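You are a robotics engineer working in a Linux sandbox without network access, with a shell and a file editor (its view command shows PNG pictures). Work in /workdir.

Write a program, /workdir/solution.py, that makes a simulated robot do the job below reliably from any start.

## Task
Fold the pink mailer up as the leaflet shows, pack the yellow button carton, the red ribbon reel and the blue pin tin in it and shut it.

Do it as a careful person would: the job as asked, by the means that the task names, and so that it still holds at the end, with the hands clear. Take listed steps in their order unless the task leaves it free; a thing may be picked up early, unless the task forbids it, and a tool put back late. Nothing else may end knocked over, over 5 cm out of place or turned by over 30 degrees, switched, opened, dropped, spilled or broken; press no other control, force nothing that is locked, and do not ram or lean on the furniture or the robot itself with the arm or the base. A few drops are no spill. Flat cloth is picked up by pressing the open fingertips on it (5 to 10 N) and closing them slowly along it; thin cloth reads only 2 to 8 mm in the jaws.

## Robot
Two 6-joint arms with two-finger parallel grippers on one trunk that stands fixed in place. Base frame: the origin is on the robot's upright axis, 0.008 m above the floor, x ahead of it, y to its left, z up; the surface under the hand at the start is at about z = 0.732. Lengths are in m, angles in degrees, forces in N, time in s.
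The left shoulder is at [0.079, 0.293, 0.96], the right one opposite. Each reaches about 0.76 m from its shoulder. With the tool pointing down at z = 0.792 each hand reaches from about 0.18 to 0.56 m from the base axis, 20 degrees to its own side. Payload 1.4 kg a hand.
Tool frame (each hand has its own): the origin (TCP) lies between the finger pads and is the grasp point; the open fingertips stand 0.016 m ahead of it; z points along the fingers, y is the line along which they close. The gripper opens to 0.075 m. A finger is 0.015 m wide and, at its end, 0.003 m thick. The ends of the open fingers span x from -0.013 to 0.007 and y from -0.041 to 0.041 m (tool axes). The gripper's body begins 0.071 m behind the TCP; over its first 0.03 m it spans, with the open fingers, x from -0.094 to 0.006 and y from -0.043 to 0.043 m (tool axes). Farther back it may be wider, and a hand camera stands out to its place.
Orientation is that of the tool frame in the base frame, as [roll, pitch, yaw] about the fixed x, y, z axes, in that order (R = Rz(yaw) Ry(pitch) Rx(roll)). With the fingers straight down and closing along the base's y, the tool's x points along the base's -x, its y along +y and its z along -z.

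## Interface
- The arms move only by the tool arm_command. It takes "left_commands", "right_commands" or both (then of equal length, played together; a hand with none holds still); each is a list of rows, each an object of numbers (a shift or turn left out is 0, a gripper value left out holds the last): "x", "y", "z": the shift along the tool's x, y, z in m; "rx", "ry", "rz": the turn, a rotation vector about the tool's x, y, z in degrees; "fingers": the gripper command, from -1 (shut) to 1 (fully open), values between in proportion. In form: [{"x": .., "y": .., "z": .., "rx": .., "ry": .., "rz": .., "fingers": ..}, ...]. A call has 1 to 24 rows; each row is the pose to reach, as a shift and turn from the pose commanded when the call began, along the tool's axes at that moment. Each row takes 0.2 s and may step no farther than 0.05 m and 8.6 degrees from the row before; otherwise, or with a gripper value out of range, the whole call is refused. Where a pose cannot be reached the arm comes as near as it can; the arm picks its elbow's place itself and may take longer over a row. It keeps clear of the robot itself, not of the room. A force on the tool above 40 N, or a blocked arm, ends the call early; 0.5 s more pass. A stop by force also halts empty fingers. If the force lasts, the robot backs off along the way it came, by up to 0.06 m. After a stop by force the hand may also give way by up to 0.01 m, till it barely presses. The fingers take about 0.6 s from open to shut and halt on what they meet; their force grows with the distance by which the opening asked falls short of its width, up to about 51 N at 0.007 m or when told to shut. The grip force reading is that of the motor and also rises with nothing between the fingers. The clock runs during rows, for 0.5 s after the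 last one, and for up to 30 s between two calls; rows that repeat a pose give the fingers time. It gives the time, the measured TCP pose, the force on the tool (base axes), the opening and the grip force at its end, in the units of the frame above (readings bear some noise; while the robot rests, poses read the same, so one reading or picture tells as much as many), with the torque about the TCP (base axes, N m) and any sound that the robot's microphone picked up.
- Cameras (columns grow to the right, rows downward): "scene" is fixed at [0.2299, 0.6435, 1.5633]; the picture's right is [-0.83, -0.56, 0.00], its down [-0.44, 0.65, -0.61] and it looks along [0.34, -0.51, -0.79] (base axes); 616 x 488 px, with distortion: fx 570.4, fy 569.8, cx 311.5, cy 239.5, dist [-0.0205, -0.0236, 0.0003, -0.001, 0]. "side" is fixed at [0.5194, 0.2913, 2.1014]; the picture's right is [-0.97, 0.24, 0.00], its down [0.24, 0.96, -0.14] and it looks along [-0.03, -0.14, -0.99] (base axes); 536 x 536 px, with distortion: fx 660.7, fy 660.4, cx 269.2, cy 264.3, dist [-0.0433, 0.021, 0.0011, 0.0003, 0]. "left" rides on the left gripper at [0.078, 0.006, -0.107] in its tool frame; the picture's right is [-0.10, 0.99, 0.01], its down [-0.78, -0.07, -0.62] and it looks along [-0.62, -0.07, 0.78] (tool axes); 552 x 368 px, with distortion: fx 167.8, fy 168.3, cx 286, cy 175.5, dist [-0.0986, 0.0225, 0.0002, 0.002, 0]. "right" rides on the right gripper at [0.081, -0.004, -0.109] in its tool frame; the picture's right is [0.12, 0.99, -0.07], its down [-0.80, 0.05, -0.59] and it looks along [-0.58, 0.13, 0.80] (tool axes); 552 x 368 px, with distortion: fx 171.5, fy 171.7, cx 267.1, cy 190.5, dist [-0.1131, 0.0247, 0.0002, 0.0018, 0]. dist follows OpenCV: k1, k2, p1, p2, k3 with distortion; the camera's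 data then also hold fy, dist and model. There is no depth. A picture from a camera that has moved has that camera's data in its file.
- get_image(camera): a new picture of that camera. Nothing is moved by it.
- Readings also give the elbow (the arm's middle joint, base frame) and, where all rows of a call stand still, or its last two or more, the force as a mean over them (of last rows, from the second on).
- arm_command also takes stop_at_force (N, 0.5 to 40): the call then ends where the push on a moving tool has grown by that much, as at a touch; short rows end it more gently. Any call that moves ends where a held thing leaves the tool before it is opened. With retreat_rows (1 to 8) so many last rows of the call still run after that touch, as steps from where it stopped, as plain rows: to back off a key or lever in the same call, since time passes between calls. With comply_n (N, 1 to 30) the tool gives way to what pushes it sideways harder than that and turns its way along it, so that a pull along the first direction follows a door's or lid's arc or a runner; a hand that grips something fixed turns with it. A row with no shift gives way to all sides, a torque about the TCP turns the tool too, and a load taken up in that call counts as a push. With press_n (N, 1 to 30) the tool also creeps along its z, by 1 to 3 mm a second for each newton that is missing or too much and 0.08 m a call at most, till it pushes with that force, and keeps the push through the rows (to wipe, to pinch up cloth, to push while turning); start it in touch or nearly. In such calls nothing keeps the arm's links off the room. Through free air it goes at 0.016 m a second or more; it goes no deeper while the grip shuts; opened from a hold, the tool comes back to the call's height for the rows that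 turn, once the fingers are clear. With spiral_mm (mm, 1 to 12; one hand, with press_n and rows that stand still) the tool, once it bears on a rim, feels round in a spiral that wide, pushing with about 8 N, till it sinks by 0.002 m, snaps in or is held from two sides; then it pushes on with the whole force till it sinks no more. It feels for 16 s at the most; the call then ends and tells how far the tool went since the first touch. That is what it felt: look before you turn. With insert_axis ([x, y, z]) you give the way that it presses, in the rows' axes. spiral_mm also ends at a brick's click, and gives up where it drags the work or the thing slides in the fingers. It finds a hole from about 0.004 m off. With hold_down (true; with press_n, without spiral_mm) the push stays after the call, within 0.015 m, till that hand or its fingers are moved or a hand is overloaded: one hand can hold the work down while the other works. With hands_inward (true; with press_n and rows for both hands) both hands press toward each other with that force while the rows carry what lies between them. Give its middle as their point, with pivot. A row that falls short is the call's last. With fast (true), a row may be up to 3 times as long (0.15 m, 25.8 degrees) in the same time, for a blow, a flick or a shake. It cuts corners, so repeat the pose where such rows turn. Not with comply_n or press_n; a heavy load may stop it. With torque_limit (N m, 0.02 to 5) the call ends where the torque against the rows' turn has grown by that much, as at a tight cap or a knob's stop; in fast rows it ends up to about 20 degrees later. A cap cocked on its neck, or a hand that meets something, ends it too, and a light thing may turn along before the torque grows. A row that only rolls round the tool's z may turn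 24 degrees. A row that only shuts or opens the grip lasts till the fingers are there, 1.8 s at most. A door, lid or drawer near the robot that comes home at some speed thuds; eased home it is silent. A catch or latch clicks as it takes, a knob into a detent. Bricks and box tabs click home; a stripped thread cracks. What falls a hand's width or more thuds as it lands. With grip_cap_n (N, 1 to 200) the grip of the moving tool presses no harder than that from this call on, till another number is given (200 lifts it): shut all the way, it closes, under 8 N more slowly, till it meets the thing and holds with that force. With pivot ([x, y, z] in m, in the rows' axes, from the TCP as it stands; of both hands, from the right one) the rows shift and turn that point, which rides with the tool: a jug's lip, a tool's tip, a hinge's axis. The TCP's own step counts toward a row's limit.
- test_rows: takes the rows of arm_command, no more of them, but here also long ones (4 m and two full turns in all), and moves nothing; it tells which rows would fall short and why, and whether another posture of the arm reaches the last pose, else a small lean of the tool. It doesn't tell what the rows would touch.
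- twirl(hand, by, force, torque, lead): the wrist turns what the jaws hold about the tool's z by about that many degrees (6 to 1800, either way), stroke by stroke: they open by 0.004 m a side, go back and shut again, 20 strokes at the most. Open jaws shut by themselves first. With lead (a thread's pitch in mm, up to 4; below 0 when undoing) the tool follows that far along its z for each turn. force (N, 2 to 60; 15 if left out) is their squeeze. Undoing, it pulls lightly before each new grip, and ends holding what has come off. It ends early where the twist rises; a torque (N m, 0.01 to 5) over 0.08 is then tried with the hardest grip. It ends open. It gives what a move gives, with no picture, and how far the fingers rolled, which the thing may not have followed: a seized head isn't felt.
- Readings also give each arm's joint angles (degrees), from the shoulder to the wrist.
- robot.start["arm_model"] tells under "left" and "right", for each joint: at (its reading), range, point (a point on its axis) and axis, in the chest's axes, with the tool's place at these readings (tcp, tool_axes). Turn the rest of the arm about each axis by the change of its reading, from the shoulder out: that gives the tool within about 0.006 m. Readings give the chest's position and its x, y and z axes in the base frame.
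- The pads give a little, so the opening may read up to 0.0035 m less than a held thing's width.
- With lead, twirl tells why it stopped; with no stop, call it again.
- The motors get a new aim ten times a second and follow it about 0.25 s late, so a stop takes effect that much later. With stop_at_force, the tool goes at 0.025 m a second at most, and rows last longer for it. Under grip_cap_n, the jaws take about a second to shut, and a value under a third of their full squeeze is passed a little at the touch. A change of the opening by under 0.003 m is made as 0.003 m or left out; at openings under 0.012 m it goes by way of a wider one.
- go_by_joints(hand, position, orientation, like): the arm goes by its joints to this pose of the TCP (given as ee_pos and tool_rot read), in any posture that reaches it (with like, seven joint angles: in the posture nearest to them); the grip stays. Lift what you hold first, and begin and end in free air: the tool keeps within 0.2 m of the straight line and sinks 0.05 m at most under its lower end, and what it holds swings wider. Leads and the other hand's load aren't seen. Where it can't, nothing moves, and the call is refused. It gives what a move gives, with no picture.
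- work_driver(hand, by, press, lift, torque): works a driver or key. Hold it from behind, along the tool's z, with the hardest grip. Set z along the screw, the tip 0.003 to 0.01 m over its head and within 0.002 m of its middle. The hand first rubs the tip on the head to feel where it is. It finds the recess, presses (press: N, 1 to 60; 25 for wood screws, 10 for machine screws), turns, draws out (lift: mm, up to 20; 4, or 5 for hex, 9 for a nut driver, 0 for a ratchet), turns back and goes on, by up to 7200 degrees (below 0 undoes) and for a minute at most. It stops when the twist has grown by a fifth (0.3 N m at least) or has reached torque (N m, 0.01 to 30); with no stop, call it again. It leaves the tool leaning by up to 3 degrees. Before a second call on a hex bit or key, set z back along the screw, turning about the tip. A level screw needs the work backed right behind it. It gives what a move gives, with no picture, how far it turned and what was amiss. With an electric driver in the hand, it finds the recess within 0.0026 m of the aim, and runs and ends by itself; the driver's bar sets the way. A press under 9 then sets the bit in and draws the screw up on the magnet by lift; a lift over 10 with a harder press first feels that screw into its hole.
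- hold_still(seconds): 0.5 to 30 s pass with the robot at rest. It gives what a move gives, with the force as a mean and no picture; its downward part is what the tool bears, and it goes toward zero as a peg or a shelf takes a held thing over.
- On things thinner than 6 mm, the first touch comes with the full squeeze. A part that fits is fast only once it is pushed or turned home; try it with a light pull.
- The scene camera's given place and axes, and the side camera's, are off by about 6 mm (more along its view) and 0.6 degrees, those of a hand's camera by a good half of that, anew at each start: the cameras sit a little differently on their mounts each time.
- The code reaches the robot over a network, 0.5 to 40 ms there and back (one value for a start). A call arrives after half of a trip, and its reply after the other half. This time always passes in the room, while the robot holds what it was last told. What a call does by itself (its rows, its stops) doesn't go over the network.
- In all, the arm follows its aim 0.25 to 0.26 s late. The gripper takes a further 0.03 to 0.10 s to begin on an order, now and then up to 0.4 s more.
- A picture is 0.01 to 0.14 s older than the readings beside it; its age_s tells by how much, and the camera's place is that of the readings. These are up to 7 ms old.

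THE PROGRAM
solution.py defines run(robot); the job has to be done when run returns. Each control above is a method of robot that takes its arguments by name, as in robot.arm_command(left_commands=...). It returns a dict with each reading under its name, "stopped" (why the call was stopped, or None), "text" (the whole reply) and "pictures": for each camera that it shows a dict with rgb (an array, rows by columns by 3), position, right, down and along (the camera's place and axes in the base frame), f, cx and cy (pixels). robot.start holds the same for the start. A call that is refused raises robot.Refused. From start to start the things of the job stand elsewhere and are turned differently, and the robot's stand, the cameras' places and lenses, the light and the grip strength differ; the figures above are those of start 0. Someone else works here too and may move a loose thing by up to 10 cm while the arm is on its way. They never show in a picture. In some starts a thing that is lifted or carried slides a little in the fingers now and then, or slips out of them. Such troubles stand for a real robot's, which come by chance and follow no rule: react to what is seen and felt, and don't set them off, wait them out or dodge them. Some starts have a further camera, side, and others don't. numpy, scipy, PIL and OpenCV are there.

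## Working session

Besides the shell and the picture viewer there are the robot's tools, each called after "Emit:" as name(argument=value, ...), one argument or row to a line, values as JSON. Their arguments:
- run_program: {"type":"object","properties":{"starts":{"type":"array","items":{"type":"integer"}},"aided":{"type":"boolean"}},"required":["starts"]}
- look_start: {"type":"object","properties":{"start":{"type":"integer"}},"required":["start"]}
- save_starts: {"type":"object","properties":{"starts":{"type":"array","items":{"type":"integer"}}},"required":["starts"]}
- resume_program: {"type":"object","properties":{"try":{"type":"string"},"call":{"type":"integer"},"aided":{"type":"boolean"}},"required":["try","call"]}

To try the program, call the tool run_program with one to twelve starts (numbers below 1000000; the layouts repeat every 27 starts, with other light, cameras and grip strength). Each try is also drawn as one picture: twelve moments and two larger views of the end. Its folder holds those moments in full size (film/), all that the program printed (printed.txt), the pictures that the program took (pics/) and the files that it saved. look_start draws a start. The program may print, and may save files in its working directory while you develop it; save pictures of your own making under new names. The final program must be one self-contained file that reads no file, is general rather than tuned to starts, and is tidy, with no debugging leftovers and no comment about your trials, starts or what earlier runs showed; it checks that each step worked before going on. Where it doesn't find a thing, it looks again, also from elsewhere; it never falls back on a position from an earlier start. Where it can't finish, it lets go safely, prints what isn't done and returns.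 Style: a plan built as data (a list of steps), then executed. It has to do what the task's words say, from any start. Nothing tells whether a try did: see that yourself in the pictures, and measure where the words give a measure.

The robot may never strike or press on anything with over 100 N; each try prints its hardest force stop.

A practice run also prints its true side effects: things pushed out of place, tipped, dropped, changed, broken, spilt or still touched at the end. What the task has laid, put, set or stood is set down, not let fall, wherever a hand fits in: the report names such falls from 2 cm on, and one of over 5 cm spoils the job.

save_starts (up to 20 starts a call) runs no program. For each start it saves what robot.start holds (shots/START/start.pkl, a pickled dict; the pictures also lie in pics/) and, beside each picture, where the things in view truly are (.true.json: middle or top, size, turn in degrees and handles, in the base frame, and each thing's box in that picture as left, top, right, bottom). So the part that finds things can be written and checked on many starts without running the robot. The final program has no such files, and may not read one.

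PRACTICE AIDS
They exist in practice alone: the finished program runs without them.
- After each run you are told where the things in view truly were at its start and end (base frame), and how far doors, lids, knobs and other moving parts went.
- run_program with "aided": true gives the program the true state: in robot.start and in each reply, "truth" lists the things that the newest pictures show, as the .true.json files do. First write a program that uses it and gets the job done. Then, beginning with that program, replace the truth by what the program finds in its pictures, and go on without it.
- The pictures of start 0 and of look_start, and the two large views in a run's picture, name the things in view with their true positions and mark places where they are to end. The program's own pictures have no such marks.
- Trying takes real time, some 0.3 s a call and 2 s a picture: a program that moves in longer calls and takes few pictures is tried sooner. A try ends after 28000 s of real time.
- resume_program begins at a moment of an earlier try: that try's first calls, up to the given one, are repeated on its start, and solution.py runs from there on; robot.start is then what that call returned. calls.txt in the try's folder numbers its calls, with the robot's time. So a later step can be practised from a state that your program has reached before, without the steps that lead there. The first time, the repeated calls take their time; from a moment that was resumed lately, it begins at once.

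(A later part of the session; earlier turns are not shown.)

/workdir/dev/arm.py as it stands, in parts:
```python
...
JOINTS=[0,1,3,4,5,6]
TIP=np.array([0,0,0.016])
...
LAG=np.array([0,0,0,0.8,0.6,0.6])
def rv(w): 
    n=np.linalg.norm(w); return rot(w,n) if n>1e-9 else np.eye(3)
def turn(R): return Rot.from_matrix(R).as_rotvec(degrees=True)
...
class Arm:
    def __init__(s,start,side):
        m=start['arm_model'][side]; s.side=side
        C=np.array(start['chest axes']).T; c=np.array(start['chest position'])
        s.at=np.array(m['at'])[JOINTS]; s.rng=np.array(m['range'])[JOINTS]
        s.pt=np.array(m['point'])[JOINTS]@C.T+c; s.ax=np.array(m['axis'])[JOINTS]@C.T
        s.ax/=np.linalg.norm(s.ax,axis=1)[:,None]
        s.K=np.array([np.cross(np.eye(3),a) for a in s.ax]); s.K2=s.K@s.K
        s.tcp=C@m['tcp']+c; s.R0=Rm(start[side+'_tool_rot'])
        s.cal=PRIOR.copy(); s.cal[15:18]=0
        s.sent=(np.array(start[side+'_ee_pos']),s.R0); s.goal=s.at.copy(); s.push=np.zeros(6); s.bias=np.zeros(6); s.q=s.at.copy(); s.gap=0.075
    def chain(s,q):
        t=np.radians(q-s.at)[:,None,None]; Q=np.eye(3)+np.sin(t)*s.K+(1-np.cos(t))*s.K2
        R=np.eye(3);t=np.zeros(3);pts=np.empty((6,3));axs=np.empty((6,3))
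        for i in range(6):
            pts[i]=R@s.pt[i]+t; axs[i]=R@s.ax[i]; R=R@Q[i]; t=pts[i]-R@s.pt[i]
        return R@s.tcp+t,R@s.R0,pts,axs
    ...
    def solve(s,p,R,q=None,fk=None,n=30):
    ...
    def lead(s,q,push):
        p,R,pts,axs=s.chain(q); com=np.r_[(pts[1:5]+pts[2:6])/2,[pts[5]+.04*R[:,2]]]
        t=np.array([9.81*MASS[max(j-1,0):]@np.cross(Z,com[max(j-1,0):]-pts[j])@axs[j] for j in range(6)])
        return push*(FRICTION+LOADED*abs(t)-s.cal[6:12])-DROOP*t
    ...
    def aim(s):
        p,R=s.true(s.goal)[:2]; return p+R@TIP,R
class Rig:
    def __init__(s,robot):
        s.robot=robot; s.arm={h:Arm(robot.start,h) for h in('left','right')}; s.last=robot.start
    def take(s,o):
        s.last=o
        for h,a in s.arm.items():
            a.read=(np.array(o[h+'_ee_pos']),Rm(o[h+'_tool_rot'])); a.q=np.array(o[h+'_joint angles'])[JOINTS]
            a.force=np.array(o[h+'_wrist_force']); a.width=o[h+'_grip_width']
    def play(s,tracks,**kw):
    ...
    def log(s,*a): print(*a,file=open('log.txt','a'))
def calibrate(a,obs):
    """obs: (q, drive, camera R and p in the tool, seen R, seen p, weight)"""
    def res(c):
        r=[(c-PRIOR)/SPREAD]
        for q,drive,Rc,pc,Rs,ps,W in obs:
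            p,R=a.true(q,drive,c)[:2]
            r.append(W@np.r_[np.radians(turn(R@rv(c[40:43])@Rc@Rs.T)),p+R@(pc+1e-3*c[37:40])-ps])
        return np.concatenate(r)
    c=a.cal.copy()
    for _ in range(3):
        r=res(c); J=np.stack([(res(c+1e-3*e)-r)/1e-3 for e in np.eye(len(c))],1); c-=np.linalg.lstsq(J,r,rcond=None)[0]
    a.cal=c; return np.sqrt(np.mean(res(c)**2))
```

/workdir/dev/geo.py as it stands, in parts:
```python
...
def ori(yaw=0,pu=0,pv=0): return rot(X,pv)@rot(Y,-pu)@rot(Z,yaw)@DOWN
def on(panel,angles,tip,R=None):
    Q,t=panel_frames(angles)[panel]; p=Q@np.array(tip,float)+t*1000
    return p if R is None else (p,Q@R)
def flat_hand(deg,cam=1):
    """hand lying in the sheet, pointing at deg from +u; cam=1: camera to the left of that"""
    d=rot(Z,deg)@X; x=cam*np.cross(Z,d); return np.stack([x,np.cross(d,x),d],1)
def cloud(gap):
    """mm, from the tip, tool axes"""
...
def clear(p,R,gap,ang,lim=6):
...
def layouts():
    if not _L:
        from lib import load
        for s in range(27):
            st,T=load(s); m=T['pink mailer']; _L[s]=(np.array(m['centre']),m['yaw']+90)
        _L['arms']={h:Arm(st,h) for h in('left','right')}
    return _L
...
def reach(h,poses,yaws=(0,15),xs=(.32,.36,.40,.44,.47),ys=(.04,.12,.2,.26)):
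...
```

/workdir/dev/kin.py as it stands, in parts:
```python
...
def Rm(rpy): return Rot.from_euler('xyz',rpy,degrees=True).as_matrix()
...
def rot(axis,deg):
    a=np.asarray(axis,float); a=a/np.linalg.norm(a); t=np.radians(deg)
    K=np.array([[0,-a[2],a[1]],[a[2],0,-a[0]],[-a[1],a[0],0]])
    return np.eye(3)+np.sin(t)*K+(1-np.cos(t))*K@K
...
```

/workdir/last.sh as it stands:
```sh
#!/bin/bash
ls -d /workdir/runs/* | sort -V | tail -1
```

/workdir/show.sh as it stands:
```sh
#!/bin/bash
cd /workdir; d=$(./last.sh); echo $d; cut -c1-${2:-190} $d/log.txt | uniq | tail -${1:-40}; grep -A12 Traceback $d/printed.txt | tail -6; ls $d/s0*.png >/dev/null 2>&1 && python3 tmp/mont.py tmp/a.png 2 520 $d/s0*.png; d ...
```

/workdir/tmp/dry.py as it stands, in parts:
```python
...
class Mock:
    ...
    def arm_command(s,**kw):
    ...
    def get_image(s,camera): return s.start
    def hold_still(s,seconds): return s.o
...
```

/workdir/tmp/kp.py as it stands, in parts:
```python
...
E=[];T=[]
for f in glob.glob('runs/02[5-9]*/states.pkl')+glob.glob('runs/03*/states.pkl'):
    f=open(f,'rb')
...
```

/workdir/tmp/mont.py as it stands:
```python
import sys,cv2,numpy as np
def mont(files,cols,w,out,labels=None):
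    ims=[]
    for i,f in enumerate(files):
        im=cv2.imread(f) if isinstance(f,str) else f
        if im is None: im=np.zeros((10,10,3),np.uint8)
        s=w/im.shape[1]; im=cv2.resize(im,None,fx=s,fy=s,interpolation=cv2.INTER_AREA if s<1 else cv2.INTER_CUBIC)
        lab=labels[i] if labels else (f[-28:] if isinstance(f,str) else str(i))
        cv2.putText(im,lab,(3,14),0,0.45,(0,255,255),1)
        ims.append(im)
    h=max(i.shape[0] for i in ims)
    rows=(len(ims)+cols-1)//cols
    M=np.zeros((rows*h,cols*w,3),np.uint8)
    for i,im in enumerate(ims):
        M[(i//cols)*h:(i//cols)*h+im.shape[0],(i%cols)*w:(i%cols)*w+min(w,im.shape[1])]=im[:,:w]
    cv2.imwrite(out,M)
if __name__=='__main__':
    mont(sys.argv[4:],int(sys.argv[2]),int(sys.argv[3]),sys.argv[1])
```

View /workdir/tmp/a.png

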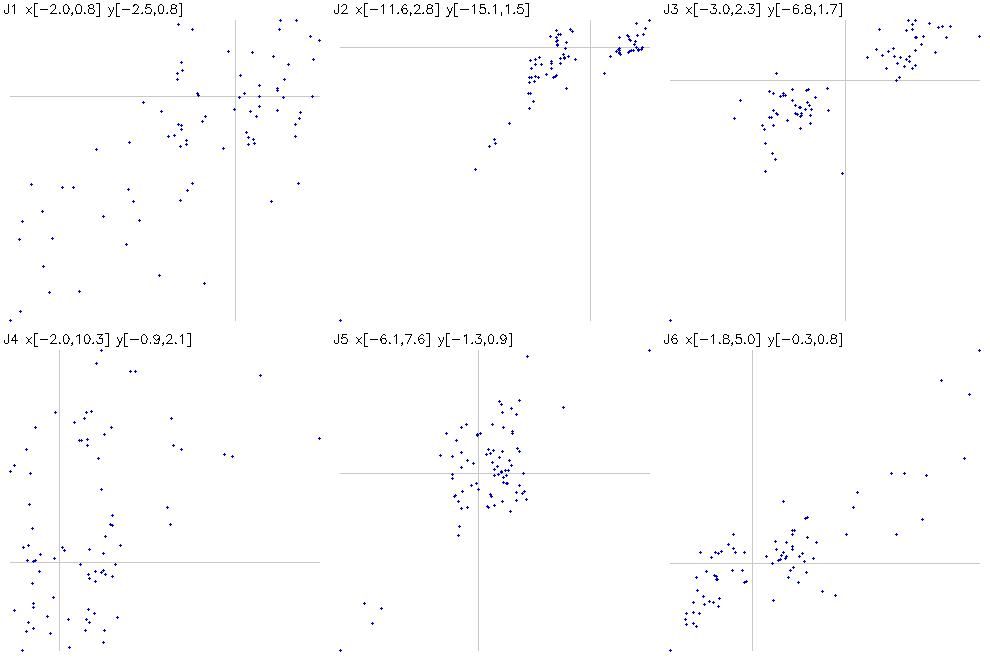

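```bash
cd /workdir && cp dev/arm.py tmp/arm_v1.py && python3 - <<'E'
s=open('dev/arm.py').read()
a=s.index('class Rig:'); b=s.index('def calibrate')
new='''STIFFNESS=np.radians([80,80,80,10,10,10.])
class Way:
    def __init__(s,p,R,gap=0,force=(0,0,0)): s.p=np.array(p,float); s.R=R; s.gap=gap; s.force=np.array(force,float)
    def but(s,shift=0,**k): return Way(**{**s.__dict__,'p':s.p+shift,**k})
class Rig:
    def __init__(s,robot):
        s.robot=robot; s.arm={h:Arm(robot.start,h) for h in('left','right')}; s.take(robot.start); s.origin=np.zeros(3); s.axes=np.eye(3)
        for a in s.arm.values(): a.load=np.zeros(6); a.step=0*a.load
    def take(s,o):
        s.last=o
        for h,a in s.arm.items():
            a.read=(np.array(o[h+'_ee_pos']),Rm(o[h+'_tool_rot'])); a.q=np.array(o[h+'_joint angles'])[JOINTS]
            a.force=np.array(o[h+'_wrist_force']); a.width=o[h+'_grip_width']*1000
    def play(s,tracks,**kw):
        """tracks: hand -> list of (joint angles, gap, extra angles that bear the load)"""
        n=max(map(len,tracks.values()))
        for k in range(0,n,24):
            cmds={}
            for h,tr in tracks.items():
                a=s.arm[h]; p0,R0=a.sent; rows=[]
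                for i in range(k,min(n,k+24)):
                    q,a.gap,a.load=tr[min(i,len(tr)-1)]
                    a.push=np.clip(a.push+(q-a.goal)/0.15,-1,1); a.goal=q
                    nxt=tr[i+1][0]-q if i+1<min(len(tr),k+24) else 0*q
                    p,R=a.chain(np.clip(q+a.load+a.lead(q,a.push)+LAG*nxt,a.rng[:,0]+.5,a.rng[:,1]-.5))[:2]; a.sent=(p,R)
                    rows.append(dict(zip(('x','y','z','rx','ry','rz','fingers'),np.r_[R0.T@(p-p0),turn(R0.T@R),np.clip(a.gap/37.5-1,-1,1)].tolist())))
                cmds[h+'_commands']=rows
            o=s.robot.arm_command(**cmds,fast=True,**kw); s.take(o)
            extra={k:v for k,v in o.items() if k not in s.robot.start and 'allow a turn' not in k and 'mean force' not in k and k!='stops so far'}
            if extra: s.log('EXTRA',extra)
            if o['stopped']:
                s.log('STOPPED',o['stopped'])
                for h in tracks:
                    a=s.arm[h]; a.sent=a.read; a.goal=a.q.copy(); a.push*=0; a.load=0*a.load; a.bias*=0
                return False
        return True
    def world(s,w): return s.origin+s.axes@w.p/1000,s.axes@w.R
    def tip(s,h): return (s.arm[h].tip()[0]-s.origin)@s.axes*1000
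    def track(s,h,ways,speed=50,spin=35):
        a=s.arm[h]; p0,R0=a.aim(); g0=a.gap; l0=a.load; q=a.goal; tr=[]
        for w in ways:
            p,R=s.world(w); t=turn(R@R0.T); qs=[]
            n=int(max(np.linalg.norm(p-p0)*1000/speed,np.linalg.norm(t)/spin,abs(w.gap-g0)/100)/0.2+0.999) or 1
            for f in np.arange(1,n+1)/n:
                Rt=rv(t*f)@R0; q,e=a.solve(p0+f*(p-p0)-Rt@TIP,Rt,q); qs.append((q,f))
                if e>0.01: raise RuntimeError(f'UNREACHABLE {h} {e} {q.round()}')
            pts,axs=a.chain(q)[2:]; l=np.cross(axs,p-pts)@(s.axes@w.force)/STIFFNESS+a.bias
            tr+=[(q,g0+f*(w.gap-g0),l0+f*(l-l0)) for q,f in qs]; p0,R0,g0,l0=p,R,w.gap,l
        a.way=w; return tr
    def move(s,speed=50,spin=35,keep=False,grip=None,**hands):
        for h in hands: s.arm[h].bias=s.arm[h].bias*keep
        return s.play({h:s.track(h,w if isinstance(w,list) else [w],speed,spin) for h,w in hands.items()},**({'grip_cap_n':grip} if grip else {}))
    def settle(s,h,ignore=None,tol=1.5,tries=3,limit=6):
        """nudge the joints until the fingertip is where it was sent"""
        a=s.arm[h]
        for _ in range(tries):
            p,R=a.aim(); e=p-a.tip()[0]; n=np.zeros(3) if ignore is None else s.axes@ignore
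            if np.linalg.norm(e-n*(e@n))*1000<tol: return True
            d=a.solve(p-n*(e@n)-R@TIP,R)[0]-a.q-a.cal[6:12]*a.push; d[abs(d)<.12]=0
            bias=np.clip(a.bias+d,-limit*np.array([.3,.3,.3,1.3,1,.6]),limit*np.array([.3,.3,.3,1.3,1,.6])); a.push=np.clip(a.push+d/.15,-1,1)
            load=a.load+bias-a.bias; a.bias=bias; s.play({h:[(a.goal,a.gap,load)]})
        return False
    def swing_track(s,h,w):
        a=s.arm[h]; p,R=s.world(w); q,e=min((a.solve(p-R@TIP,R,np.r_[a.at[:5],r],n=50) for r in (0,-90,90)),key=lambda r:r[1])
        if e>0.01: raise RuntimeError(f'UNREACHABLE swing {h} {e} {q.round()}')
        n=int(np.max(np.abs(q-a.goal)/[6,6,6,7,7,9]))+2; a.bias=0*a.bias; a.way=w
        return [(a.goal+(q-a.goal)*t,a.gap+(w.gap-a.gap)*t,a.load*(1-t)) for t in (1-np.cos(np.pi*np.arange(1,n+1)/n))/2]
    def swing(s,**hands): return s.play({h:s.swing_track(h,w) for h,w in hands.items()})
    def wait(s,t): s.take(s.robot.hold_still(seconds=t))
    def log(s,*a): print(*a,file=open('log.txt','a'))
'''
s=s[:a]+new+s[b:]; s=s.replace('s.gap=0.075','s.gap=75')
open('dev/arm.py','w').write(s)
E
cat > dev/ex.py <<'E'
import pickle, glob, os
from arm import *
import geo
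from geo import on, flat_hand, ori
np.set_printoptions(precision=1,suppress=True,linewidth=220)
SHORT={'front wall':'front','back wall':'back','lid':'lid','tuck flap':'tuck'}
for w,c in(('left','L'),('right','R')):
    SHORT.update({f'{w} front ear':'fear'+c,f'{w} back ear':'bear'+c,f'{w} outer wall':'outer'+c,f'{w} wall top':'top'+c,f'{w} inner wall':'inner'+c,f'{w} lid wing':'wing'+c})
class Ex(Rig):
    def setup(s,cal):
        for h,c in pickle.load(open(cal,'rb')).items(): s.arm[h].cal=c
        s.ang={}; s.told={}; s.moved=[]; s.truth(); s.fix()
    def fix(s): s.truth(None); s.origin=s.c.copy(); s.axes=s.M.copy()
    def truth(s,tag='',o=None):
        o=o or s.last
        for t in o.get('truth',[]):
            n=t['name'].replace('pink mailer ','')
            if n=='pink mailer': s.c=np.array(t['centre']); s.yaw=t['yaw']+90; s.tilt=t['tilt']; s.M=rot(Z,s.yaw)
            elif 'now' in t: s.ang[SHORT.get(n,n)]=t['now']
        if tag is None: return
        f=lambda v:','.join(f'{x:.0f}' for x in v); new={k:v for k,v in s.ang.items() if abs(v-s.told.get(k,0))>1.5}; s.told.update(new)
        s.log(tag,f"@{s.last['clock']:.0f} c",f((s.c-s.origin)@s.axes*1000),f([s.yaw,s.tilt]),' '.join(f'{k}={v:.0f}' for k,v in sorted(new.items())),'|',*[f"{h[0]} {f(s.tip(h))} e{f((a.tip()[0]-a.aim()[0])@s.axes*1000)} F{f(a.force@s.M)} g{a.width:.0f}" for h,a in s.arm.items() if h in s.moved])
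    def play(s,tracks,**kw):
        s.moved=list(tracks); r=Rig.play(s,tracks,**kw); s.save()
        if (not r and 'stop_at_force' not in kw) or any('out of reach' in k for k in s.last): s.truth('ABORT'); raise RuntimeError('abort')
        return r
    def save(s): pickle.dump({k:v for k,v in s.__dict__.items() if k!='robot'},open('states.pkl','ab'))
    def snap(s,tag='',cams=('scene',)):
        for c in cams: o=s.robot.get_image(camera=c); s.truth(tag if c==cams[-1] else None,o); s.n=getattr(s,'n',0)+1; cv2.imwrite(f's{s.n:03d}_{tag}_{c}.png',o['pictures'][c]['rgb'][...,::-1])
def resume(robot,run):
    f=open(glob.glob(f'/workdir/runs/{run}*/states.pkl')[0],'rb'); S=[]
    while True:
        try: S.append(pickle.load(f))
        except EOFError: break
    g=Ex.__new__(Ex); g.__dict__=[d for d in S if d['last']['clock']<=robot.start['clock']+.3][-1]; g.robot=robot
    g.log('resumed',g.last['clock'],robot.start['clock']); g.take(robot.start); g.truth(); return g
def rear(p,R,gap,push,force=(0,0,0)):
    """pose whose rear finger (seen along push) has its tip at p"""
    return Way(np.array(p,float)+np.sign(R[:,1]@push)*R[:,1]*gap/2,R,gap,force)
E
cat > solution.py <<'E'
import sys; sys.path[:0]=['/workdir/dev']
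from ex import *
def run(robot):
    g=Ex(robot); g.setup('/workdir/tmp/cal7.pkl')
    def D(w,f=0,a=0,b=0): return dict(left=Way((0,125,w),ori(0,10,-15),0,(a,0,-f)),right=Way((0,-125,w),ori(0,10,15),0,(b,0,-f)))
    g.swing(**D(30)); g.move(**D(0)); g.move(**D(0,3)); g.truth('press')
    g.origin[:2]=.375,.094; g.axes=rot(Z,2)
    g.move(30,10,**D(0,3,2,1)); g.truth('drag')
    for h in g.arm: g.settle(h,Z,3); g.truth('settle')
    g.move(**D(0)); g.move(**D(30)); g.truth('up'); g.fix()
    P=lambda v,w,lean=25,gap=30,f=(0,0,0):rear((90,-v,w),ori(0,8,lean),gap,Y,f)
    L=Way((-15,142,0),ori(0,0,-35))
    g.swing(right=P(155,50),left=L.but(40*Z))
    g.move(left=[L,L.but(force=-8*Z),L.but(force=-16*Z),L.but(force=-22*Z)]); g.truth('hold'); g.fix()
    for k in range(3):
        g.move(right=[P(152,12),P(150,-6),P(124,-6)])
        g.move(25,right=[P(124,6),P(122,14),P(119,22),P(115,30),P(110,36),P(104,42),P(100,47)]); g.truth('47')
        g.move(80,right=[P(130,45,30,50),P(152,22,40,50),P(150,6,45,50)]); g.truth('out')
        if g.ang.get('bearR',0)>15: break
    else: return
    def G(th,lam,eps,gap=0,v=108): return Way(*on('bearR',dict(back=th,bearR=eps),(103,-v,0),flat_hand(180-lam)),gap)
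    g.move(30,grip=40,right=[P(130,7,45,50),P(113,7,45,40),G(0,98,45,5),G(0,98,45,0)]); g.truth('pinch')
    if g.arm['right'].width<1: return
    for a in((20,90,42),(45,75,32),(70,65,15),(90,62,2),(115,62,0)):
        g.move(50,25,right=G(*a).but(force=-3*Z*min(1,a[0]/70))); g.truth(str(a))
        if abs(g.yaw)>15: return
    g.snap('a',('scene','left'))
    for th,eps,gap in((130,-10,10),(142,-17,14),(152,-22,17),(160,-28,20)):
        p,N=on('back',dict(back=th),(105,-104,-2),np.eye(3)); R=G(th,62,eps).R
        g.move(50,25,right=rear(p,R,gap,-Z,N[:,2]*5)); g.truth(str(th))
    g.snap('b',('scene','left'))
E
```

```text
(no output)
```

Emit:
run_program(
  starts=[7],
  aided=true,
)

```text
start 7: the program ran to its end; ended at 41 s after 30 calls; force stops 0; side effects: notions mailer right back ear is still touched; notions mailer left side is still touched; notions mailer right dust is still touched; picture: runs/031_start7/film.png
truly, at the start (base frame, m): pink mailer middle [0.348, 0.094, 0.741], turned -79.0 degrees; yellow button carton middle [0.457, -0.227, 0.757], turned 136.0 degrees; pink mailer inside top [0.352, 0.095, 0.742], turned -79.0 degrees; red ribbon reel middle [0.307, -0.225, 0.758], turned 7.0 degrees; blue pin tin middle [0.376, -0.238, 0.756], turned 52.0 degrees; pink mailer front wall middle [0.259, 0.077, 0.741], turned to 0.0 degrees (shut 90.0, open 0.0); pink mailer right front ear middle [0.283, -0.037, 0.741], turned to -0.0 degrees (shut 90.0, open 0.0); notions board middle [0.373, -0.232, 0.744], turned -87.0 degrees; pink mailer right outer wall middle [0.372, -0.028, 0.741], turned to -0.0 degrees (shut 90.0, open 0.0); pink mailer right wall top middle [0.379, -0.063, 0.741], turned to 0.0 degrees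 (shut 90.0, open 0.0); pink mailer right inner wall middle [0.385, -0.096, 0.741], turned to 0.0 degrees (shut 90.0, open 0.0); pink mailer left front ear middle [0.237, 0.191, 0.741], turned to -0.0 degrees (shut 90.0, open 0.0); pink mailer back wall middle [0.437, 0.112, 0.741], turned to -0.0 degrees (shut 90.0, open 0.0); pink mailer left outer wall middle [0.323, 0.217, 0.741], turned to -0.0 degrees (shut 90.0, open 0.0); pink mailer right back ear middle [0.458, -0.002, 0.741], turned to 0.0 degrees (shut 90.0, open 0.0); pink mailer left wall top middle [0.316, 0.251, 0.741], turned to 0.0 degrees (shut 90.0, open 0.0)
truly, at the end (base frame, m): pink mailer middle [0.372, 0.097, 0.741], turned -90.0 degrees; yellow button carton middle [0.458, -0.229, 0.757], turned 136.0 degrees; pink mailer inside top [0.376, 0.097, 0.742], turned -90.0 degrees; red ribbon reel middle [0.307, -0.225, 0.758], turned 7.0 degrees; blue pin tin middle [0.376, -0.238, 0.756], turned 52.0 degrees; pink mailer right back ear middle [0.409, -0.019, 0.762], turned to -3.7 degrees (shut 90.0, open 0.0); pink mailer left wall top middle [0.371, 0.257, 0.741], turned to 1.1 degrees (shut 90.0, open 0.0); pink mailer left outer wall middle [0.371, 0.222, 0.741], turned to -0.0 degrees (shut 90.0, open 0.0); pink mailer right outer wall middle [0.372, -0.028, 0.741], turned to -0.0 degrees (shut 90.0, open 0.0); pink mailer left inner wall middle [0.371, 0.291, 0.742], turned to -0.0 degrees (shut 90.0, open 0.0); pink mailer right wall top middle [0.372, -0.063, 0.741], turned to 1.3 degrees (shut 90.0, open 0.0); pink mailer left back ear middle [0.409, 0.213, 0.763], turned to -5.8 degrees (shut 90.0, open 0.0); pink mailer left lid wing middle [0.328, 0.202, 0.802], turned to 0.1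 degrees (shut 90.0, open 0.0); pink mailer right inner wall middle [0.372, -0.097, 0.743], turned to 1.3 degrees (shut 90.0, open 0.0); pink mailer right lid wing middle [0.331, -0.008, 0.808], turned to -14.0 degrees (shut 90.0, open 0.0); pink mailer left front ear middle [0.282, 0.213, 0.742], turned to 1.4 degrees (shut 90.0, open 0.0)
truly, parts that move: pink mailer front wall turns from 90 (shut) to 0 (open) degrees: 0 at the start, 0 to 0 on the way, 0 at the end; pink mailer right front ear turns from 90 (shut) to 0 (open) degrees: -0 at the start, -0 to -0 on the way, 0 at the end; pink mailer right outer wall turns from 90 (shut) to 0 (open) degrees: -0 at the start, -4.7 to -0 on the way, -0 at the end; pink mailer right wall top turns from 90 (shut) to 0 (open) degrees: 0 at the start, 0 to 1.9 on the way, 1.3 at the end; pink mailer right inner wall turns from 90 (shut) to 0 (open) degrees: 0 at the start, 0 to 1.5 on the way, 1.3 at the end; pink mailer left front ear turns from 90 (shut) to 0 (open) degrees: -0 at the start, -0 to 2.8 on the way, 1.4 at the end; pink mailer back wall turns from 90 (shut) to 0 (open) degrees: -0 at the start, -0 to 87.8 on the way, 87.8 at the end; pink mailer left outer wall turns from 90 (shut) to 0 (open) degrees: -0 at the start, -0 to 3 on the way, -0 at the end
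```

```bash
cd /workdir && ./show.sh
```

```text
/workdir/runs/031_start7
 @0 c 348,94,741 11,0  |
press @4 c 0,0,0 11,0  | l -1,126,1 e-1,1,1 F1,2,7 g0 r -1,-126,1 e-1,-1,1 F1,-2,7 g0
drag @6 c -9,0,0 7,0  | l -14,125,1 e-14,-0,1 F-4,0,7 g0 r 2,-127,3 e2,-2,3 F2,1,2 g0
settle @9 c 4,-0,0 3,0  | l 18,129,3 e18,4,3 F-0,1,-2 g0
settle @10 c 3,2,0 3,0  | r 2,-124,2 e2,1,2 F3,1,2 g0
up @12 c 2,2,0 2,0  | l 3,126,31 e3,1,1 F-0,-1,-2 g0 r 2,-123,31 e2,2,1 F-1,-0,-2 g0
hold @16 c 0,0,0 3,0  | l -17,144,-2 e-2,2,-2 F-0,3,27 g0
47 @22 c 1,-0,0 3,0 bearR=64 | r 93,-97,57 e3,-11,3 F1,-3,0 g31
out @24 c 1,-0,0 3,0 bearR=28 | r 87,-137,19 e-3,-5,-4 F1,1,0 g50
pinch @28 c 0,0,0 2,0 bearR=44 | r 103,-102,13 e-0,1,0 F-5,0,1 g2
(20, 90, 42) @29 c 1,-0,5 3,3 back=11 bearL=2 bearR=38 fearL=3 outerL=3 | r 99,-102,29 e3,2,3 F5,3,-1 g3
(45, 75, 32) @30 c 1,-0,5 3,3 back=34 bearR=31 | r 87,-104,41 e4,1,3 F5,3,0 g3
(70, 65, 15) @32 c 1,-0,2 3,1 back=66 bearR=14 outerL=1 | r 69,-108,43 e-0,-0,-0 F5,3,0 g2
(90, 62, 2) @34 c 1,-0,4 3,2 back=88 bearR=2 wingR=-9 | r 59,-107,48 e0,1,4 F4,0,1 g2
(115, 62, 0) @35 c 1,-0,5 3,2 bearL=-1 | r 41,-108,44 e0,0,4 F3,-2,1 g2
a @35 c 1,-0,5 3,2  | r 41,-108,44 e0,0,4 F3,-2,1 g2
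130 @37 c 0,0,4 2,2 bearL=-3 bearR=3 outerR=-2 wingR=-12 | r 25,-113,32 e-2,-9,-1 F4,-7,4 g8
142 @39 c -3,0,2 1,1 outerR=-5 topR=2 | r 19,-115,25 e-1,-9,-0 F3,-11,8 g16
152 @40 c -5,1,0 0,0 bearR=-2 outerR=-0 wingR=-14 | r 16,-116,21 e0,-9,5 F1,-15,13 g16
160 @41 c -5,1,0 0,0 bearL=-6 bearR=-4 | r 18,-117,21 e4,-9,12 F1,-17,14 g19
b @41 c -5,1,0 0,0  | r 18,-117,21 e4,-9,12 F1,-17,14 g19
11:14
```

View /workdir/tmp/a.png

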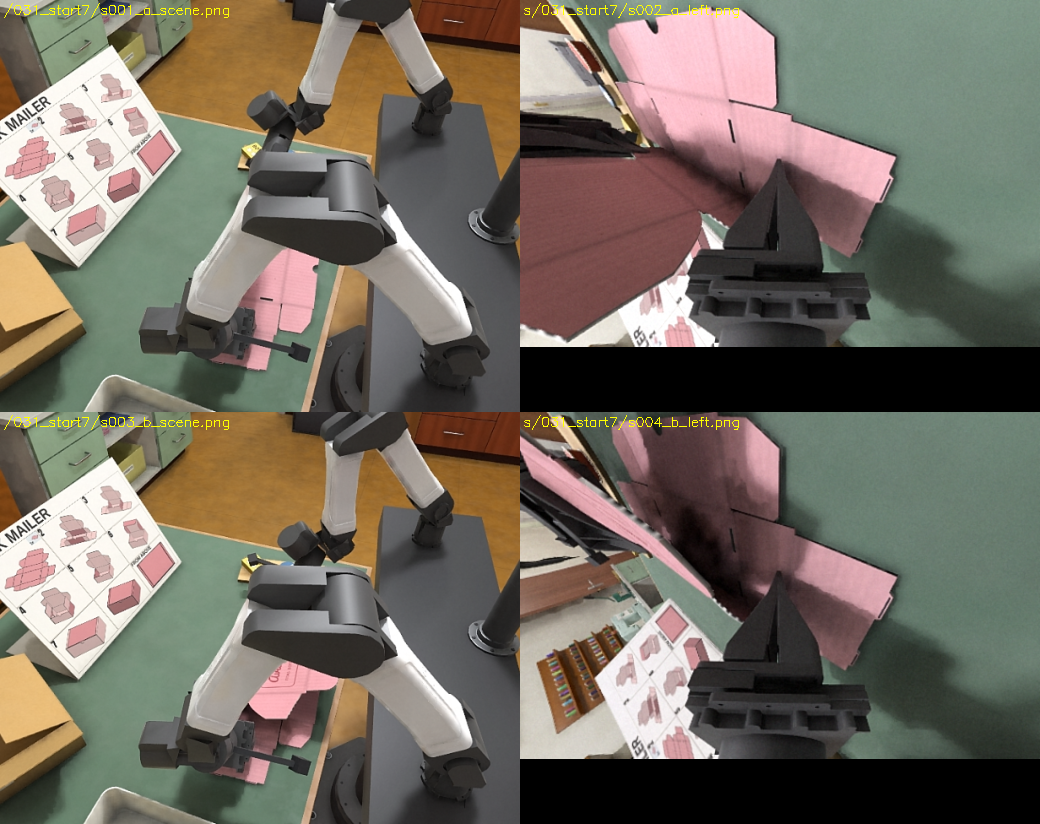

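```bash
cd /workdir && cut -c1-40 runs/031_start7/calls.txt | tr '\n' ';' ; cat > solution.py <<'E'
import sys; sys.path[:0]=['/workdir/dev']
from ex import *
def run(robot):
    g=resume(robot,'031')
    g.move(right=[Way((105,-152,5),ori(0,8,55)),Way((105,-128,5),ori(0,8,55))]); g.truth('in')
    g.move(right=Way((105,-108,5),ori(0,8,55))); g.truth('in')
    for th,v,lean in((15,100,60),(30,90,65),(50,84,68),(70,80,68),(90,80,68),(105,80,65),(120,80,58),(135,80,50),(145,80,45),(155,80,45)):
        p,N=on('back',dict(back=th),(107,-v,-5),np.eye(3))
        g.move(30,25,right=Way(p,ori(0,8*max(0,1-th/90),lean),0,N[:,2]*(1+th/40))); g.truth(str(th))
        if th in(90,120): g.snap(str(th),('left',))
    g.settle('right'); g.wait(4); g.snap('b',('left',))
    for th in(140,120,100,80):
        g.move(60,right=Way(on('back',dict(back=th),(107,-80,-5)),ori(0,0,45+(155-th)/3.5)))
    g.snap('c',('left',))
E
```

```text
1 2.6 s arm_command;2 3.7 s arm_command;3 4.4 s arm_command;4 6.5 s arm_command;5 7.3 s arm_command;6 8.0 s arm_command;7 8.7 s arm_command;8 9.4 s arm_command;9 10.2 s arm_command;10 10.9 s arm_command;11 12.0 s arm_command;12 14.3 s arm_command;13 16.2 s arm_command;14 18.5 s arm_command;15 22.1 s arm_command;16 23.6 s arm_command;17 27.5 s arm_command;18 28.9 s arm_command;19 30.4 s arm_command;20 32.1 s arm_command;21 33.6 s arm_command;22 35.4 s arm_command;23 35.4 s get_image;24 35.4 s get_image;25 37.3 s arm_command;26 38.9 s arm_command;27 40.0 s arm_command;28 41.0 s arm_command;29 41.0 s get_image;30 41.0 s get_image;
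```

Emit:
resume_program(
  try="031_start7",
  call=16,
  aided=true,
)

```text
start 7: the program ran to its end; ended at 48 s after 24 calls; force stops 0; side effects: notions mailer right inner is still touched; notions mailer left side is still touched; notions mailer back is still touched; notions mailer right dust is still touched; picture: runs/032_start7/film.png
truly, at the start (base frame, m): pink mailer middle [0.348, 0.094, 0.741], turned -79.0 degrees; yellow button carton middle [0.457, -0.227, 0.757], turned 136.0 degrees; pink mailer inside top [0.352, 0.095, 0.742], turned -79.0 degrees; red ribbon reel middle [0.307, -0.225, 0.758], turned 7.0 degrees; blue pin tin middle [0.376, -0.238, 0.756], turned 52.0 degrees; pink mailer front wall middle [0.259, 0.077, 0.741], turned to 0.0 degrees (shut 90.0, open 0.0); pink mailer right front ear middle [0.283, -0.037, 0.741], turned to -0.0 degrees (shut 90.0, open 0.0); notions board middle [0.373, -0.232, 0.744], turned -87.0 degrees; pink mailer right outer wall middle [0.372, -0.028, 0.741], turned to -0.0 degrees (shut 90.0, open 0.0); pink mailer right wall top middle [0.379, -0.063, 0.741], turned to 0.0 degrees (shut 90.0, open 0.0); pink mailer right inner wall middle [0.385, -0.096, 0.741], turned to 0.0 degrees (shut 90.0, open 0.0); pink mailer left front ear middle [0.237, 0.191, 0.741], turned to -0.0 degrees (shut 90.0, open 0.0); pink mailer back wall middle [0.437, 0.112, 0.741], turned to -0.0 degrees (shut 90.0, open 0.0); pink mailer left outer wall middle [0.323, 0.217, 0.741], turned to -0.0 degrees (shut 90.0, open 0.0); pink mailer right back ear middle [0.458, -0.002, 0.741], turned to 0.0 degrees (shut 90.0, open 0.0); pink mailer left wall top middle [0.316, 0.251, 0.741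], turned to 0.0 degrees (shut 90.0, open 0.0)
truly, at the end (base frame, m): pink mailer middle [0.361, 0.095, 0.764], turned -93.0 degrees; yellow button carton middle [0.457, -0.227, 0.757], turned 136.0 degrees; pink mailer inside top [0.365, 0.095, 0.765], turned -93.0 degrees; red ribbon reel middle [0.307, -0.225, 0.758], turned 7.0 degrees; blue pin tin middle [0.376, -0.238, 0.756], turned 52.0 degrees; pink mailer left wall top middle [0.37, 0.252, 0.741], turned to 1.5 degrees (shut 90.0, open 0.0); pink mailer right back ear middle [0.443, -0.014, 0.806], turned to 35.2 degrees (shut 90.0, open 0.0); pink mailer left outer wall middle [0.368, 0.217, 0.741], turned to 13.5 degrees (shut 90.0, open 0.0); pink mailer left inner wall middle [0.372, 0.286, 0.742], turned to -0.0 degrees (shut 90.0, open 0.0); pink mailer left front ear middle [0.279, 0.213, 0.742], turned to 12.6 degrees (shut 90.0, open 0.0); pink mailer right lid wing middle [0.535, -0.016, 0.795], turned to -0.4 degrees (shut 90.0, open 0.0); pink mailer back wall middle [0.452, 0.09, 0.765], turned to 2.9 degrees (shut 90.0, open 0.0); pink mailer right outer wall middle [0.354, -0.027, 0.793], turned to -0.7 degrees (shut 90.0, open 0.0); pink mailer right wall top middle [0.352, -0.061, 0.801], turned to -0.2 degrees (shut 90.0, open 0.0); pink mailer left back ear middle [0.456, 0.203, 0.743], turned to 12.3 degrees (shut 90.0, open 0.0); pink mailer lid middle [0.54, 0.086, 0.77], turned to 0.4 degrees (shut 90.0, open 0.0)
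truly, parts that move: pink mailer front wall turns from 90 (shut) to 0 (open) degrees: 0 at the start, 0 to 0 on the way, 0 at the end; pink mailer right front ear turns from 90 (shut) to 0 (open) degrees: -0 at the start, -0 to -0 on the way, 0 at the end; pink mailer right outer wall turns from 90 (shut) to 0 (open) degrees: -0 at the start, -2.2 to 1.3 on the way, -0.7 at the end; pink mailer right wall top turns from 90 (shut) to 0 (open) degrees: 0 at the start, -0.2 to 0.1 on the way, -0.2 at the end; pink mailer right inner wall turns from 90 (shut) to 0 (open) degrees: 0 at the start, 0 to 0 on the way, -0 at the end; pink mailer left front ear turns from 90 (shut) to 0 (open) degrees: -0 at the start, -0 to 12.6 on the way, 12.6 at the end; pink mailer back wall turns from 90 (shut) to 0 (open) degrees: -0 at the start, -0 to 3 on the way, 2.9 at the end; pink mailer left outer wall turns from 90 (shut) to 0 (open) degrees: -0 at the start, -0 to 13.5 on the way, 13.5 at the end
```

```bash
cd /workdir && ./show.sh
```

```text
/workdir/runs/032_start7
resumed 23.6 23.6
 @24 c 1,-0,0 3,0 bearR=28 | r 87,-137,19 e-3,-5,-4 F1,-1,0 g50
in @26 c 1,-0,0 3,0 bearR=23 | r 103,-127,5 e-2,1,0 F-4,-0,3 g0
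in @26 c 1,-0,0 3,0 bearR=41 | r 104,-108,5 e-1,0,0 F-4,-2,2 g0
15 @27 c 1,-0,1 3,1 bearR=44 | r 106,-100,8 e-1,0,0 F-4,-2,2 g0
30 @28 c 1,-0,10 3,6 back=2 bearL=6 bearR=34 fearL=6 outerL=6 | r 103,-92,21 e-0,-2,2 F1,-2,2 g0
50 @30 c 1,1,17 3,10 bearL=10 bearR=31 fearL=10 outerL=10 | r 95,-88,34 e1,-4,1 F6,-2,-3 g0
70 @31 c 1,2,21 3,13 bearL=12 fearL=12 outerL=13 | r 75,-86,40 e-5,-6,-3 F4,-4,-4 g0
90 @32 c -3,2,25 1,14 outerR=-2 topL=2 | r 60,-86,45 e-4,-6,-3 F7,-4,-3 g0
90 @32 c -3,2,25 1,14  | r 60,-86,45 e-4,-6,-3 F7,-4,-3 g0
105 @33 c -7,0,20 0,13 outerR=1 | r 53,-89,38 e2,-9,-9 F7,-2,-3 g0
120 @34 c -13,-2,16 -2,10 bearL=9 bearR=42 fearL=9 outerL=10 | r 42,-94,29 e2,-14,-15 F7,-3,-3 g0
120 @34 c -14,-2,16 -2,10  | r 42,-94,29 e2,-14,-15 F7,-3,-3 g0
135 @36 c -19,-4,12 -4,7 bearL=7 bearR=56 fearL=7 outerL=7 | r 33,-98,18 e4,-18,-19 F7,-2,-1 g0
145 @36 c -21,-4,9 -5,5 bearL=5 bearR=65 fearL=5 outerL=5 | r 29,-100,11 e6,-20,-21 F4,-3,-2 g0
155 @37 c -23,-5,6 -6,3 bearL=3 bearR=68 fearL=3 outerL=3 | r 26,-101,4 e8,-21,-21 F6,-3,1 g0
b @44 c -23,-4,10 -6,6 bearL=6 bearR=65 fearL=6 outerL=6 outerR=-1 | r 26,-98,14 e8,-18,-11 F2,-13,0 g0
c @48 c -16,-0,23 -3,14 bearL=12 bearR=35 fearL=13 outerL=14 | r 63,-86,35 e-9,-6,-11 F-6,-3,1 g0
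11:17
```

```bash
cd /workdir && cat > tmp/r.py <<'E'
import sys; sys.path[:0]=['/workdir/dev']
from geo import *
def G(th,lam,eps,v=120,u=100,cam=1): return on('bearR',dict(back=th,bearR=eps),(u,-v,0),flat_hand(180-lam,cam))
A=((0,98,45),(20,85,42),(45,70,32),(70,57,15),(92,52,-5))
for a in A:
    p,R=G(*a); P,L=cloud(3); P=P@R.T+p
    print(a,clear(p,R,3,dict(back=a[0],bearR=a[2])),{l:P[L==l][P[L==l,2].argmin()].round().tolist() for l in('cam','body')})
reach('right',[G(*a) for a in A],yaws=(-10,5),xs=(.32,.36,.40,.44),ys=(.04,.14,.24))
B=((50,84,68),(70,80,68),(90,80,68),(105,80,65),(120,80,58),(135,80,50),(145,80,45),(155,80,45))
H=lambda th,v,lean:(on('back',dict(back=th),(107,-v,-5)),ori(0,0,lean))
for b in B: print(b,clear(*H(*b),0,dict(back=b[0])))
reach('right',[H(*b) for b in B],yaws=(-10,5),xs=(.32,.36,.40,.44),ys=(.04,.14,.24))
E
python3 tmp/r.py
```

```text
(0, 98, 45) {'f+>bearR': 0, 'f->bearR': 0} {'cam': [-6.0, -208.0, 95.0], 'body': [82.0, -202.0, 51.0]}
(20, 85, 42) {'f+>bearR': 0, 'f->bearR': 0} {'cam': [-9.0, -228.0, 84.0], 'body': [83.0, -206.0, 58.0]}
(45, 70, 32) {'f+>bearR': 0, 'f->bearR': 0} {'cam': [2.0, -256.0, 63.0], 'body': [88.0, -209.0, 63.0]}
(70, 57, 15) {'f+>bearR': 0, 'f->bearR': 0} {'cam': [20.0, -282.0, 43.0], 'body': [101.0, -204.0, 74.0]}
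(92, 52, -5) {'f+>bearR': 0, 'f->bearR': 0} {'cam': [75.0, -289.0, 42.0], 'body': [22.0, -196.0, 89.0]}
y 0.04        ok        ok        ok        ok |        ok        ok        ok        ok |
y 0.14        ok        ok        ok        ok |        ok        ok        ok        ok |
y 0.24        ok        ok        ok        ok |        ok        ok        ok     23@0: |
(50, 84, 68) {'f+>back': -1, 'f->back': 0, 'f+>bearR': -1, 'f->bearR': -1, 'body z': 26}
(70, 80, 68) {'f+>back': -1, 'f->back': -1, 'f+>bearR': -1, 'f->bearR': -1, 'f+>wingR': 4, 'body z': 36}
(90, 80, 68) {'f+>back': 0, 'f->back': 0, 'f+>bearR': -1, 'f->bearR': -1, 'f+>wingR': 2}
(105, 80, 65) {'f+>back': 1, 'f->back': 0, 'f+>bearR': 1, 'f->bearR': 0, 'f+>wingR': 5}
(120, 80, 58) {'f+>back': 1, 'f->back': 0, 'f+>bearR': 4, 'f->bearR': 1}
(135, 80, 50) {'f+>back': 1, 'f->back': 0, 'f->bearR': 3}
(145, 80, 45) {'f+>back': 2, 'f->back': 0, 'f->bearR': 3}
(155, 80, 45) {'f+>back': 2, 'f->back': 1, 'f->bearR': 4}
y 0.04        ok        ok        ok        ok |        ok        ok        ok        ok |
y 0.14        ok        ok        ok        ok |        ok        ok        ok        ok |
y 0.24        ok        ok        ok        ok |        ok        ok        ok     25@0: |
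```

```bash
cd /workdir && cat > solution.py <<'E'
import sys; sys.path[:0]=['/workdir/dev']
from ex import *
def run(robot):
    g=resume(robot,'031')
    P=lambda v,w,lean=25,gap=30,f=(0,0,0):rear((95,-v,w),ori(0,8,lean),gap,Y,f)
    def G(th,lam,eps,gap=0,v=116): return Way(*on('bearR',dict(back=th,bearR=eps),(102,-v,0),flat_hand(180-lam)),gap)
    g.move(30,grip=40,right=[P(130,7,45,50),P(116,10,45,40),G(0,98,45,5),G(0,98,45,0)]); g.truth('pinch')
    g.move(50,25,right=[G(*a).but(force=-3*Z*min(1,a[0]/70)) for a in((20,85,42),(45,68,32),(70,55,15),(95,51,-8))]); g.truth('rolled'); g.wait(2)
    w=G(95,51,-8,10); g.move(50,25,right=[G(75,51,-4),G(62,51,4,12),G(62,51,4,20).but((15,-50,25))]); g.snap('out',('left',))
    H=lambda th,v,lean,off=5:Way(on('back',dict(back=th),(107,-v,-off)),ori(0,0,lean),0)
    g.move(right=[H(50,160,68,10),H(50,84,68,10)]); g.truth('in')
    for th,v,lean in((70,80,68),(90,80,68),(105,80,65),(120,80,58),(135,80,50),(145,80,45),(155,80,45)):
        g.move(30,25,right=H(th,v,lean).but(force=rot(-Y,th)@Z*min((th-50)/20,1+th/40))); g.truth(str(th))
        if th in(120,): g.snap(str(th),('left',))
        if g.tilt>8: return
    g.settle('right'); g.wait(4); g.snap('b',('left',))
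    g.move(60,right=[H(th,80,45+(155-th)/3.5) for th in(140,120,100,80)]+[H(75,160,68)])
    g.snap('c',('left',))
E
```

```text
(no output)
```

Emit:
resume_program(
  try="031_start7",
  call=16,
  aided=true,
)

```text
start 7: the program ran to its end; ended at 60 s after 21 calls; force stops 0; side effects: notions mailer left side is still touched; picture: runs/033_start7/film.png
truly, at the start (base frame, m): pink mailer middle [0.348, 0.094, 0.741], turned -79.0 degrees; yellow button carton middle [0.457, -0.227, 0.757], turned 136.0 degrees; pink mailer inside top [0.352, 0.095, 0.742], turned -79.0 degrees; red ribbon reel middle [0.307, -0.225, 0.758], turned 7.0 degrees; blue pin tin middle [0.376, -0.238, 0.756], turned 52.0 degrees; pink mailer front wall middle [0.259, 0.077, 0.741], turned to 0.0 degrees (shut 90.0, open 0.0); pink mailer right front ear middle [0.283, -0.037, 0.741], turned to -0.0 degrees (shut 90.0, open 0.0); notions board middle [0.373, -0.232, 0.744], turned -87.0 degrees; pink mailer right outer wall middle [0.372, -0.028, 0.741], turned to -0.0 degrees (shut 90.0, open 0.0); pink mailer right wall top middle [0.379, -0.063, 0.741], turned to 0.0 degrees (shut 90.0, open 0.0); pink mailer right inner wall middle [0.385, -0.096, 0.741], turned to 0.0 degrees (shut 90.0, open 0.0); pink mailer left front ear middle [0.237, 0.191, 0.741], turned to -0.0 degrees (shut 90.0, open 0.0); pink mailer back wall middle [0.437, 0.112, 0.741], turned to -0.0 degrees (shut 90.0, open 0.0); pink mailer left outer wall middle [0.323, 0.217, 0.741], turned to -0.0 degrees (shut 90.0, open 0.0); pink mailer right back ear middle [0.458, -0.002, 0.741], turned to 0.0 degrees (shut 90.0, open 0.0); pink mailer left wall top middle [0.316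, 0.251, 0.741], turned to 0.0 degrees (shut 90.0, open 0.0)
truly, at the end (base frame, m): pink mailer middle [0.34, 0.089, 0.741], turned -101.0 degrees; yellow button carton middle [0.457, -0.227, 0.757], turned 136.0 degrees; pink mailer inside top [0.344, 0.088, 0.743], turned -101.0 degrees; red ribbon reel middle [0.307, -0.225, 0.758], turned 7.0 degrees; blue pin tin middle [0.376, -0.238, 0.756], turned 52.0 degrees; pink mailer left wall top middle [0.37, 0.246, 0.741], turned to 1.5 degrees (shut 90.0, open 0.0); pink mailer left outer wall middle [0.364, 0.212, 0.741], turned to -0.0 degrees (shut 90.0, open 0.0); pink mailer left inner wall middle [0.377, 0.279, 0.742], turned to -0.0 degrees (shut 90.0, open 0.0); pink mailer right lid wing middle [0.464, -0.042, 0.825], turned to -7.1 degrees (shut 90.0, open 0.0); pink mailer left front ear middle [0.274, 0.22, 0.742], turned to 1.4 degrees (shut 90.0, open 0.0); pink mailer right back ear middle [0.394, -0.039, 0.766], turned to 11.1 degrees (shut 90.0, open 0.0); pink mailer left back ear middle [0.441, 0.188, 0.762], turned to -0.7 degrees (shut 90.0, open 0.0); pink mailer lid middle [0.482, 0.062, 0.827], turned to 0.8 degrees (shut 90.0, open 0.0); pink mailer back wall middle [0.42, 0.073, 0.763], turned to 44.9 degrees (shut 90.0, open 0.0); pink mailer right outer wall middle [0.317, -0.034, 0.741], turned to 0.4 degrees (shut 90.0, open 0.0); pink mailer right wall top middle [0.31, -0.068, 0.742], turned to 0.3 degrees (shut 90.0, open 0.0)
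truly, parts that move: pink mailer front wall turns from 90 (shut) to 0 (open) degrees: 0 at the start, 0 to 0 on the way, 0 at the end; pink mailer right front ear turns from 90 (shut) to 0 (open) degrees: -0 at the start, -0 to -0 on the way, -0 at the end; pink mailer right outer wall turns from 90 (shut) to 0 (open) degrees: -0 at the start, -0 to 0.7 on the way, 0.4 at the end; pink mailer right wall top turns from 90 (shut) to 0 (open) degrees: 0 at the start, 0 to 0.3 on the way, 0.3 at the end; pink mailer right inner wall turns from 90 (shut) to 0 (open) degrees: 0 at the start, 0 to 0 on the way, -0 at the end; pink mailer left front ear turns from 90 (shut) to 0 (open) degrees: -0 at the start, -0 to 2.2 on the way, 1.4 at the end; pink mailer back wall turns from 90 (shut) to 0 (open) degrees: -0 at the start, -0 to 91.4 on the way, 44.9 at the end; pink mailer left outer wall turns from 90 (shut) to 0 (open) degrees: -0 at the start, -0.1 to 2.5 on the way, -0 at the end
```

```bash
cd /workdir && ./show.sh
```

```text
/workdir/runs/033_start7
resumed 23.6 23.6
 @24 c 1,-0,0 3,0 bearR=28 | r 87,-137,19 e-3,-5,-4 F1,-1,0 g50
pinch @26 c 0,0,0 2,0 bearR=45 | r 101,-107,18 e-1,1,-0 F-5,1,0 g2
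rolled @31 c 1,-0,11 3,5 bearR=-8 fearL=2 outerL=2 topL=3 wingR=-24 | r 60,-113,59 e1,3,16 F3,-5,4 g2
out @37 c 1,-0,0 3,0 bearR=11 outerL=-0 wingR=-10 | r 95,-167,65 e2,-1,1 F-7,0,1 g20
in @42 c 1,-0,1 3,0 back=46 bearR=26 | r 98,-87,31 e0,-3,0 F-2,-2,2 g0
70 @43 c 1,-0,4 3,2 back=62 bearR=19 outerL=2 | r 85,-84,42 e5,-4,-2 F6,-2,-3 g0
90 @44 c -0,-1,4 2,2 back=81 bearR=11 | r 70,-84,46 e6,-4,-2 F7,-2,-2 g0
105 @45 c -3,-2,3 1,2 back=91 topL=2 | r 57,-86,44 e6,-6,-4 F7,-2,-3 g0
120 @46 c -18,-5,0 -4,0 outerL=-0 | r 37,-82,36 e-2,-2,-8 F7,2,-2 g0
120 @46 c -18,-5,0 -4,0  | r 37,-82,36 e-2,-2,-8 F7,2,-2 g0
135 @47 c -23,-6,0 -6,0  | r 28,-86,28 e-0,-6,-9 F6,1,0 g0
145 @48 c -27,-6,0 -7,0 back=89 wingR=-7 | r 24,-88,21 e1,-8,-11 F3,-1,-1 g0
155 @49 c -28,-6,0 -8,0  | r 22,-89,15 e4,-9,-9 F4,-1,2 g0
b @56 c -36,-5,4 -11,2 back=84 outerL=2 | r 14,-79,24 e-3,1,-1 F3,-1,-3 g0
c @60 c -37,-5,0 -11,0 back=45 outerL=-0 | r 79,-161,45 e3,-1,-0 F-4,1,2 g0
11:19
```

```bash
cd /workdir && cat > solution.py <<'E'
import sys; sys.path[:0]=['/workdir/dev']
from ex import *
def run(robot):
    g=resume(robot,'031')
    L=g.arm['left'].way.but(force=0*Z); g.move(left=[L,L.but(40*Z)])
    L=Way((-32,0,1),ori(90,30,-10)); g.swing(left=L.but(40*Z)); g.move(left=[L]+[L.but(force=-f*Z) for f in(7,14,20)]); g.truth('hold'); g.fix()
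    g.move(right=[Way((105,-152,5),ori(0,8,55)),Way((105,-108,5),ori(0,8,55))]); g.snap('in',('left',))
    H=lambda th,v,lean,off=5:Way(on('back',dict(back=th),(109,-v,-off)),ori(0,8*max(0,1-th/90),lean),0)
    for th,v,lean in((15,100,60),(30,90,65),(50,84,68),(70,80,68),(90,80,68),(105,80,65),(118,80,58),(130,80,53),(145,80,45),(155,80,45)):
        g.move(30,25,right=H(th,v,lean).but(force=rot(-Y,th)@Z*(.5+th/18))); g.truth(str(th))
        if th==130: g.snap(str(th),('left','right')); g.move(80,left=[L,L.but((-20,0,15)),L.but((-60,150,40))]); g.truth('left')
        if g.tilt>8: return
    g.settle('right'); g.wait(4); g.snap('b',('left',))
    g.move(60,right=[H(th,80,45+(155-th)/3.5) for th in(140,120,100,80)]+[H(75,160,68)])
    g.snap('c',('left','scene'))
E
```

```text
(no output)
```

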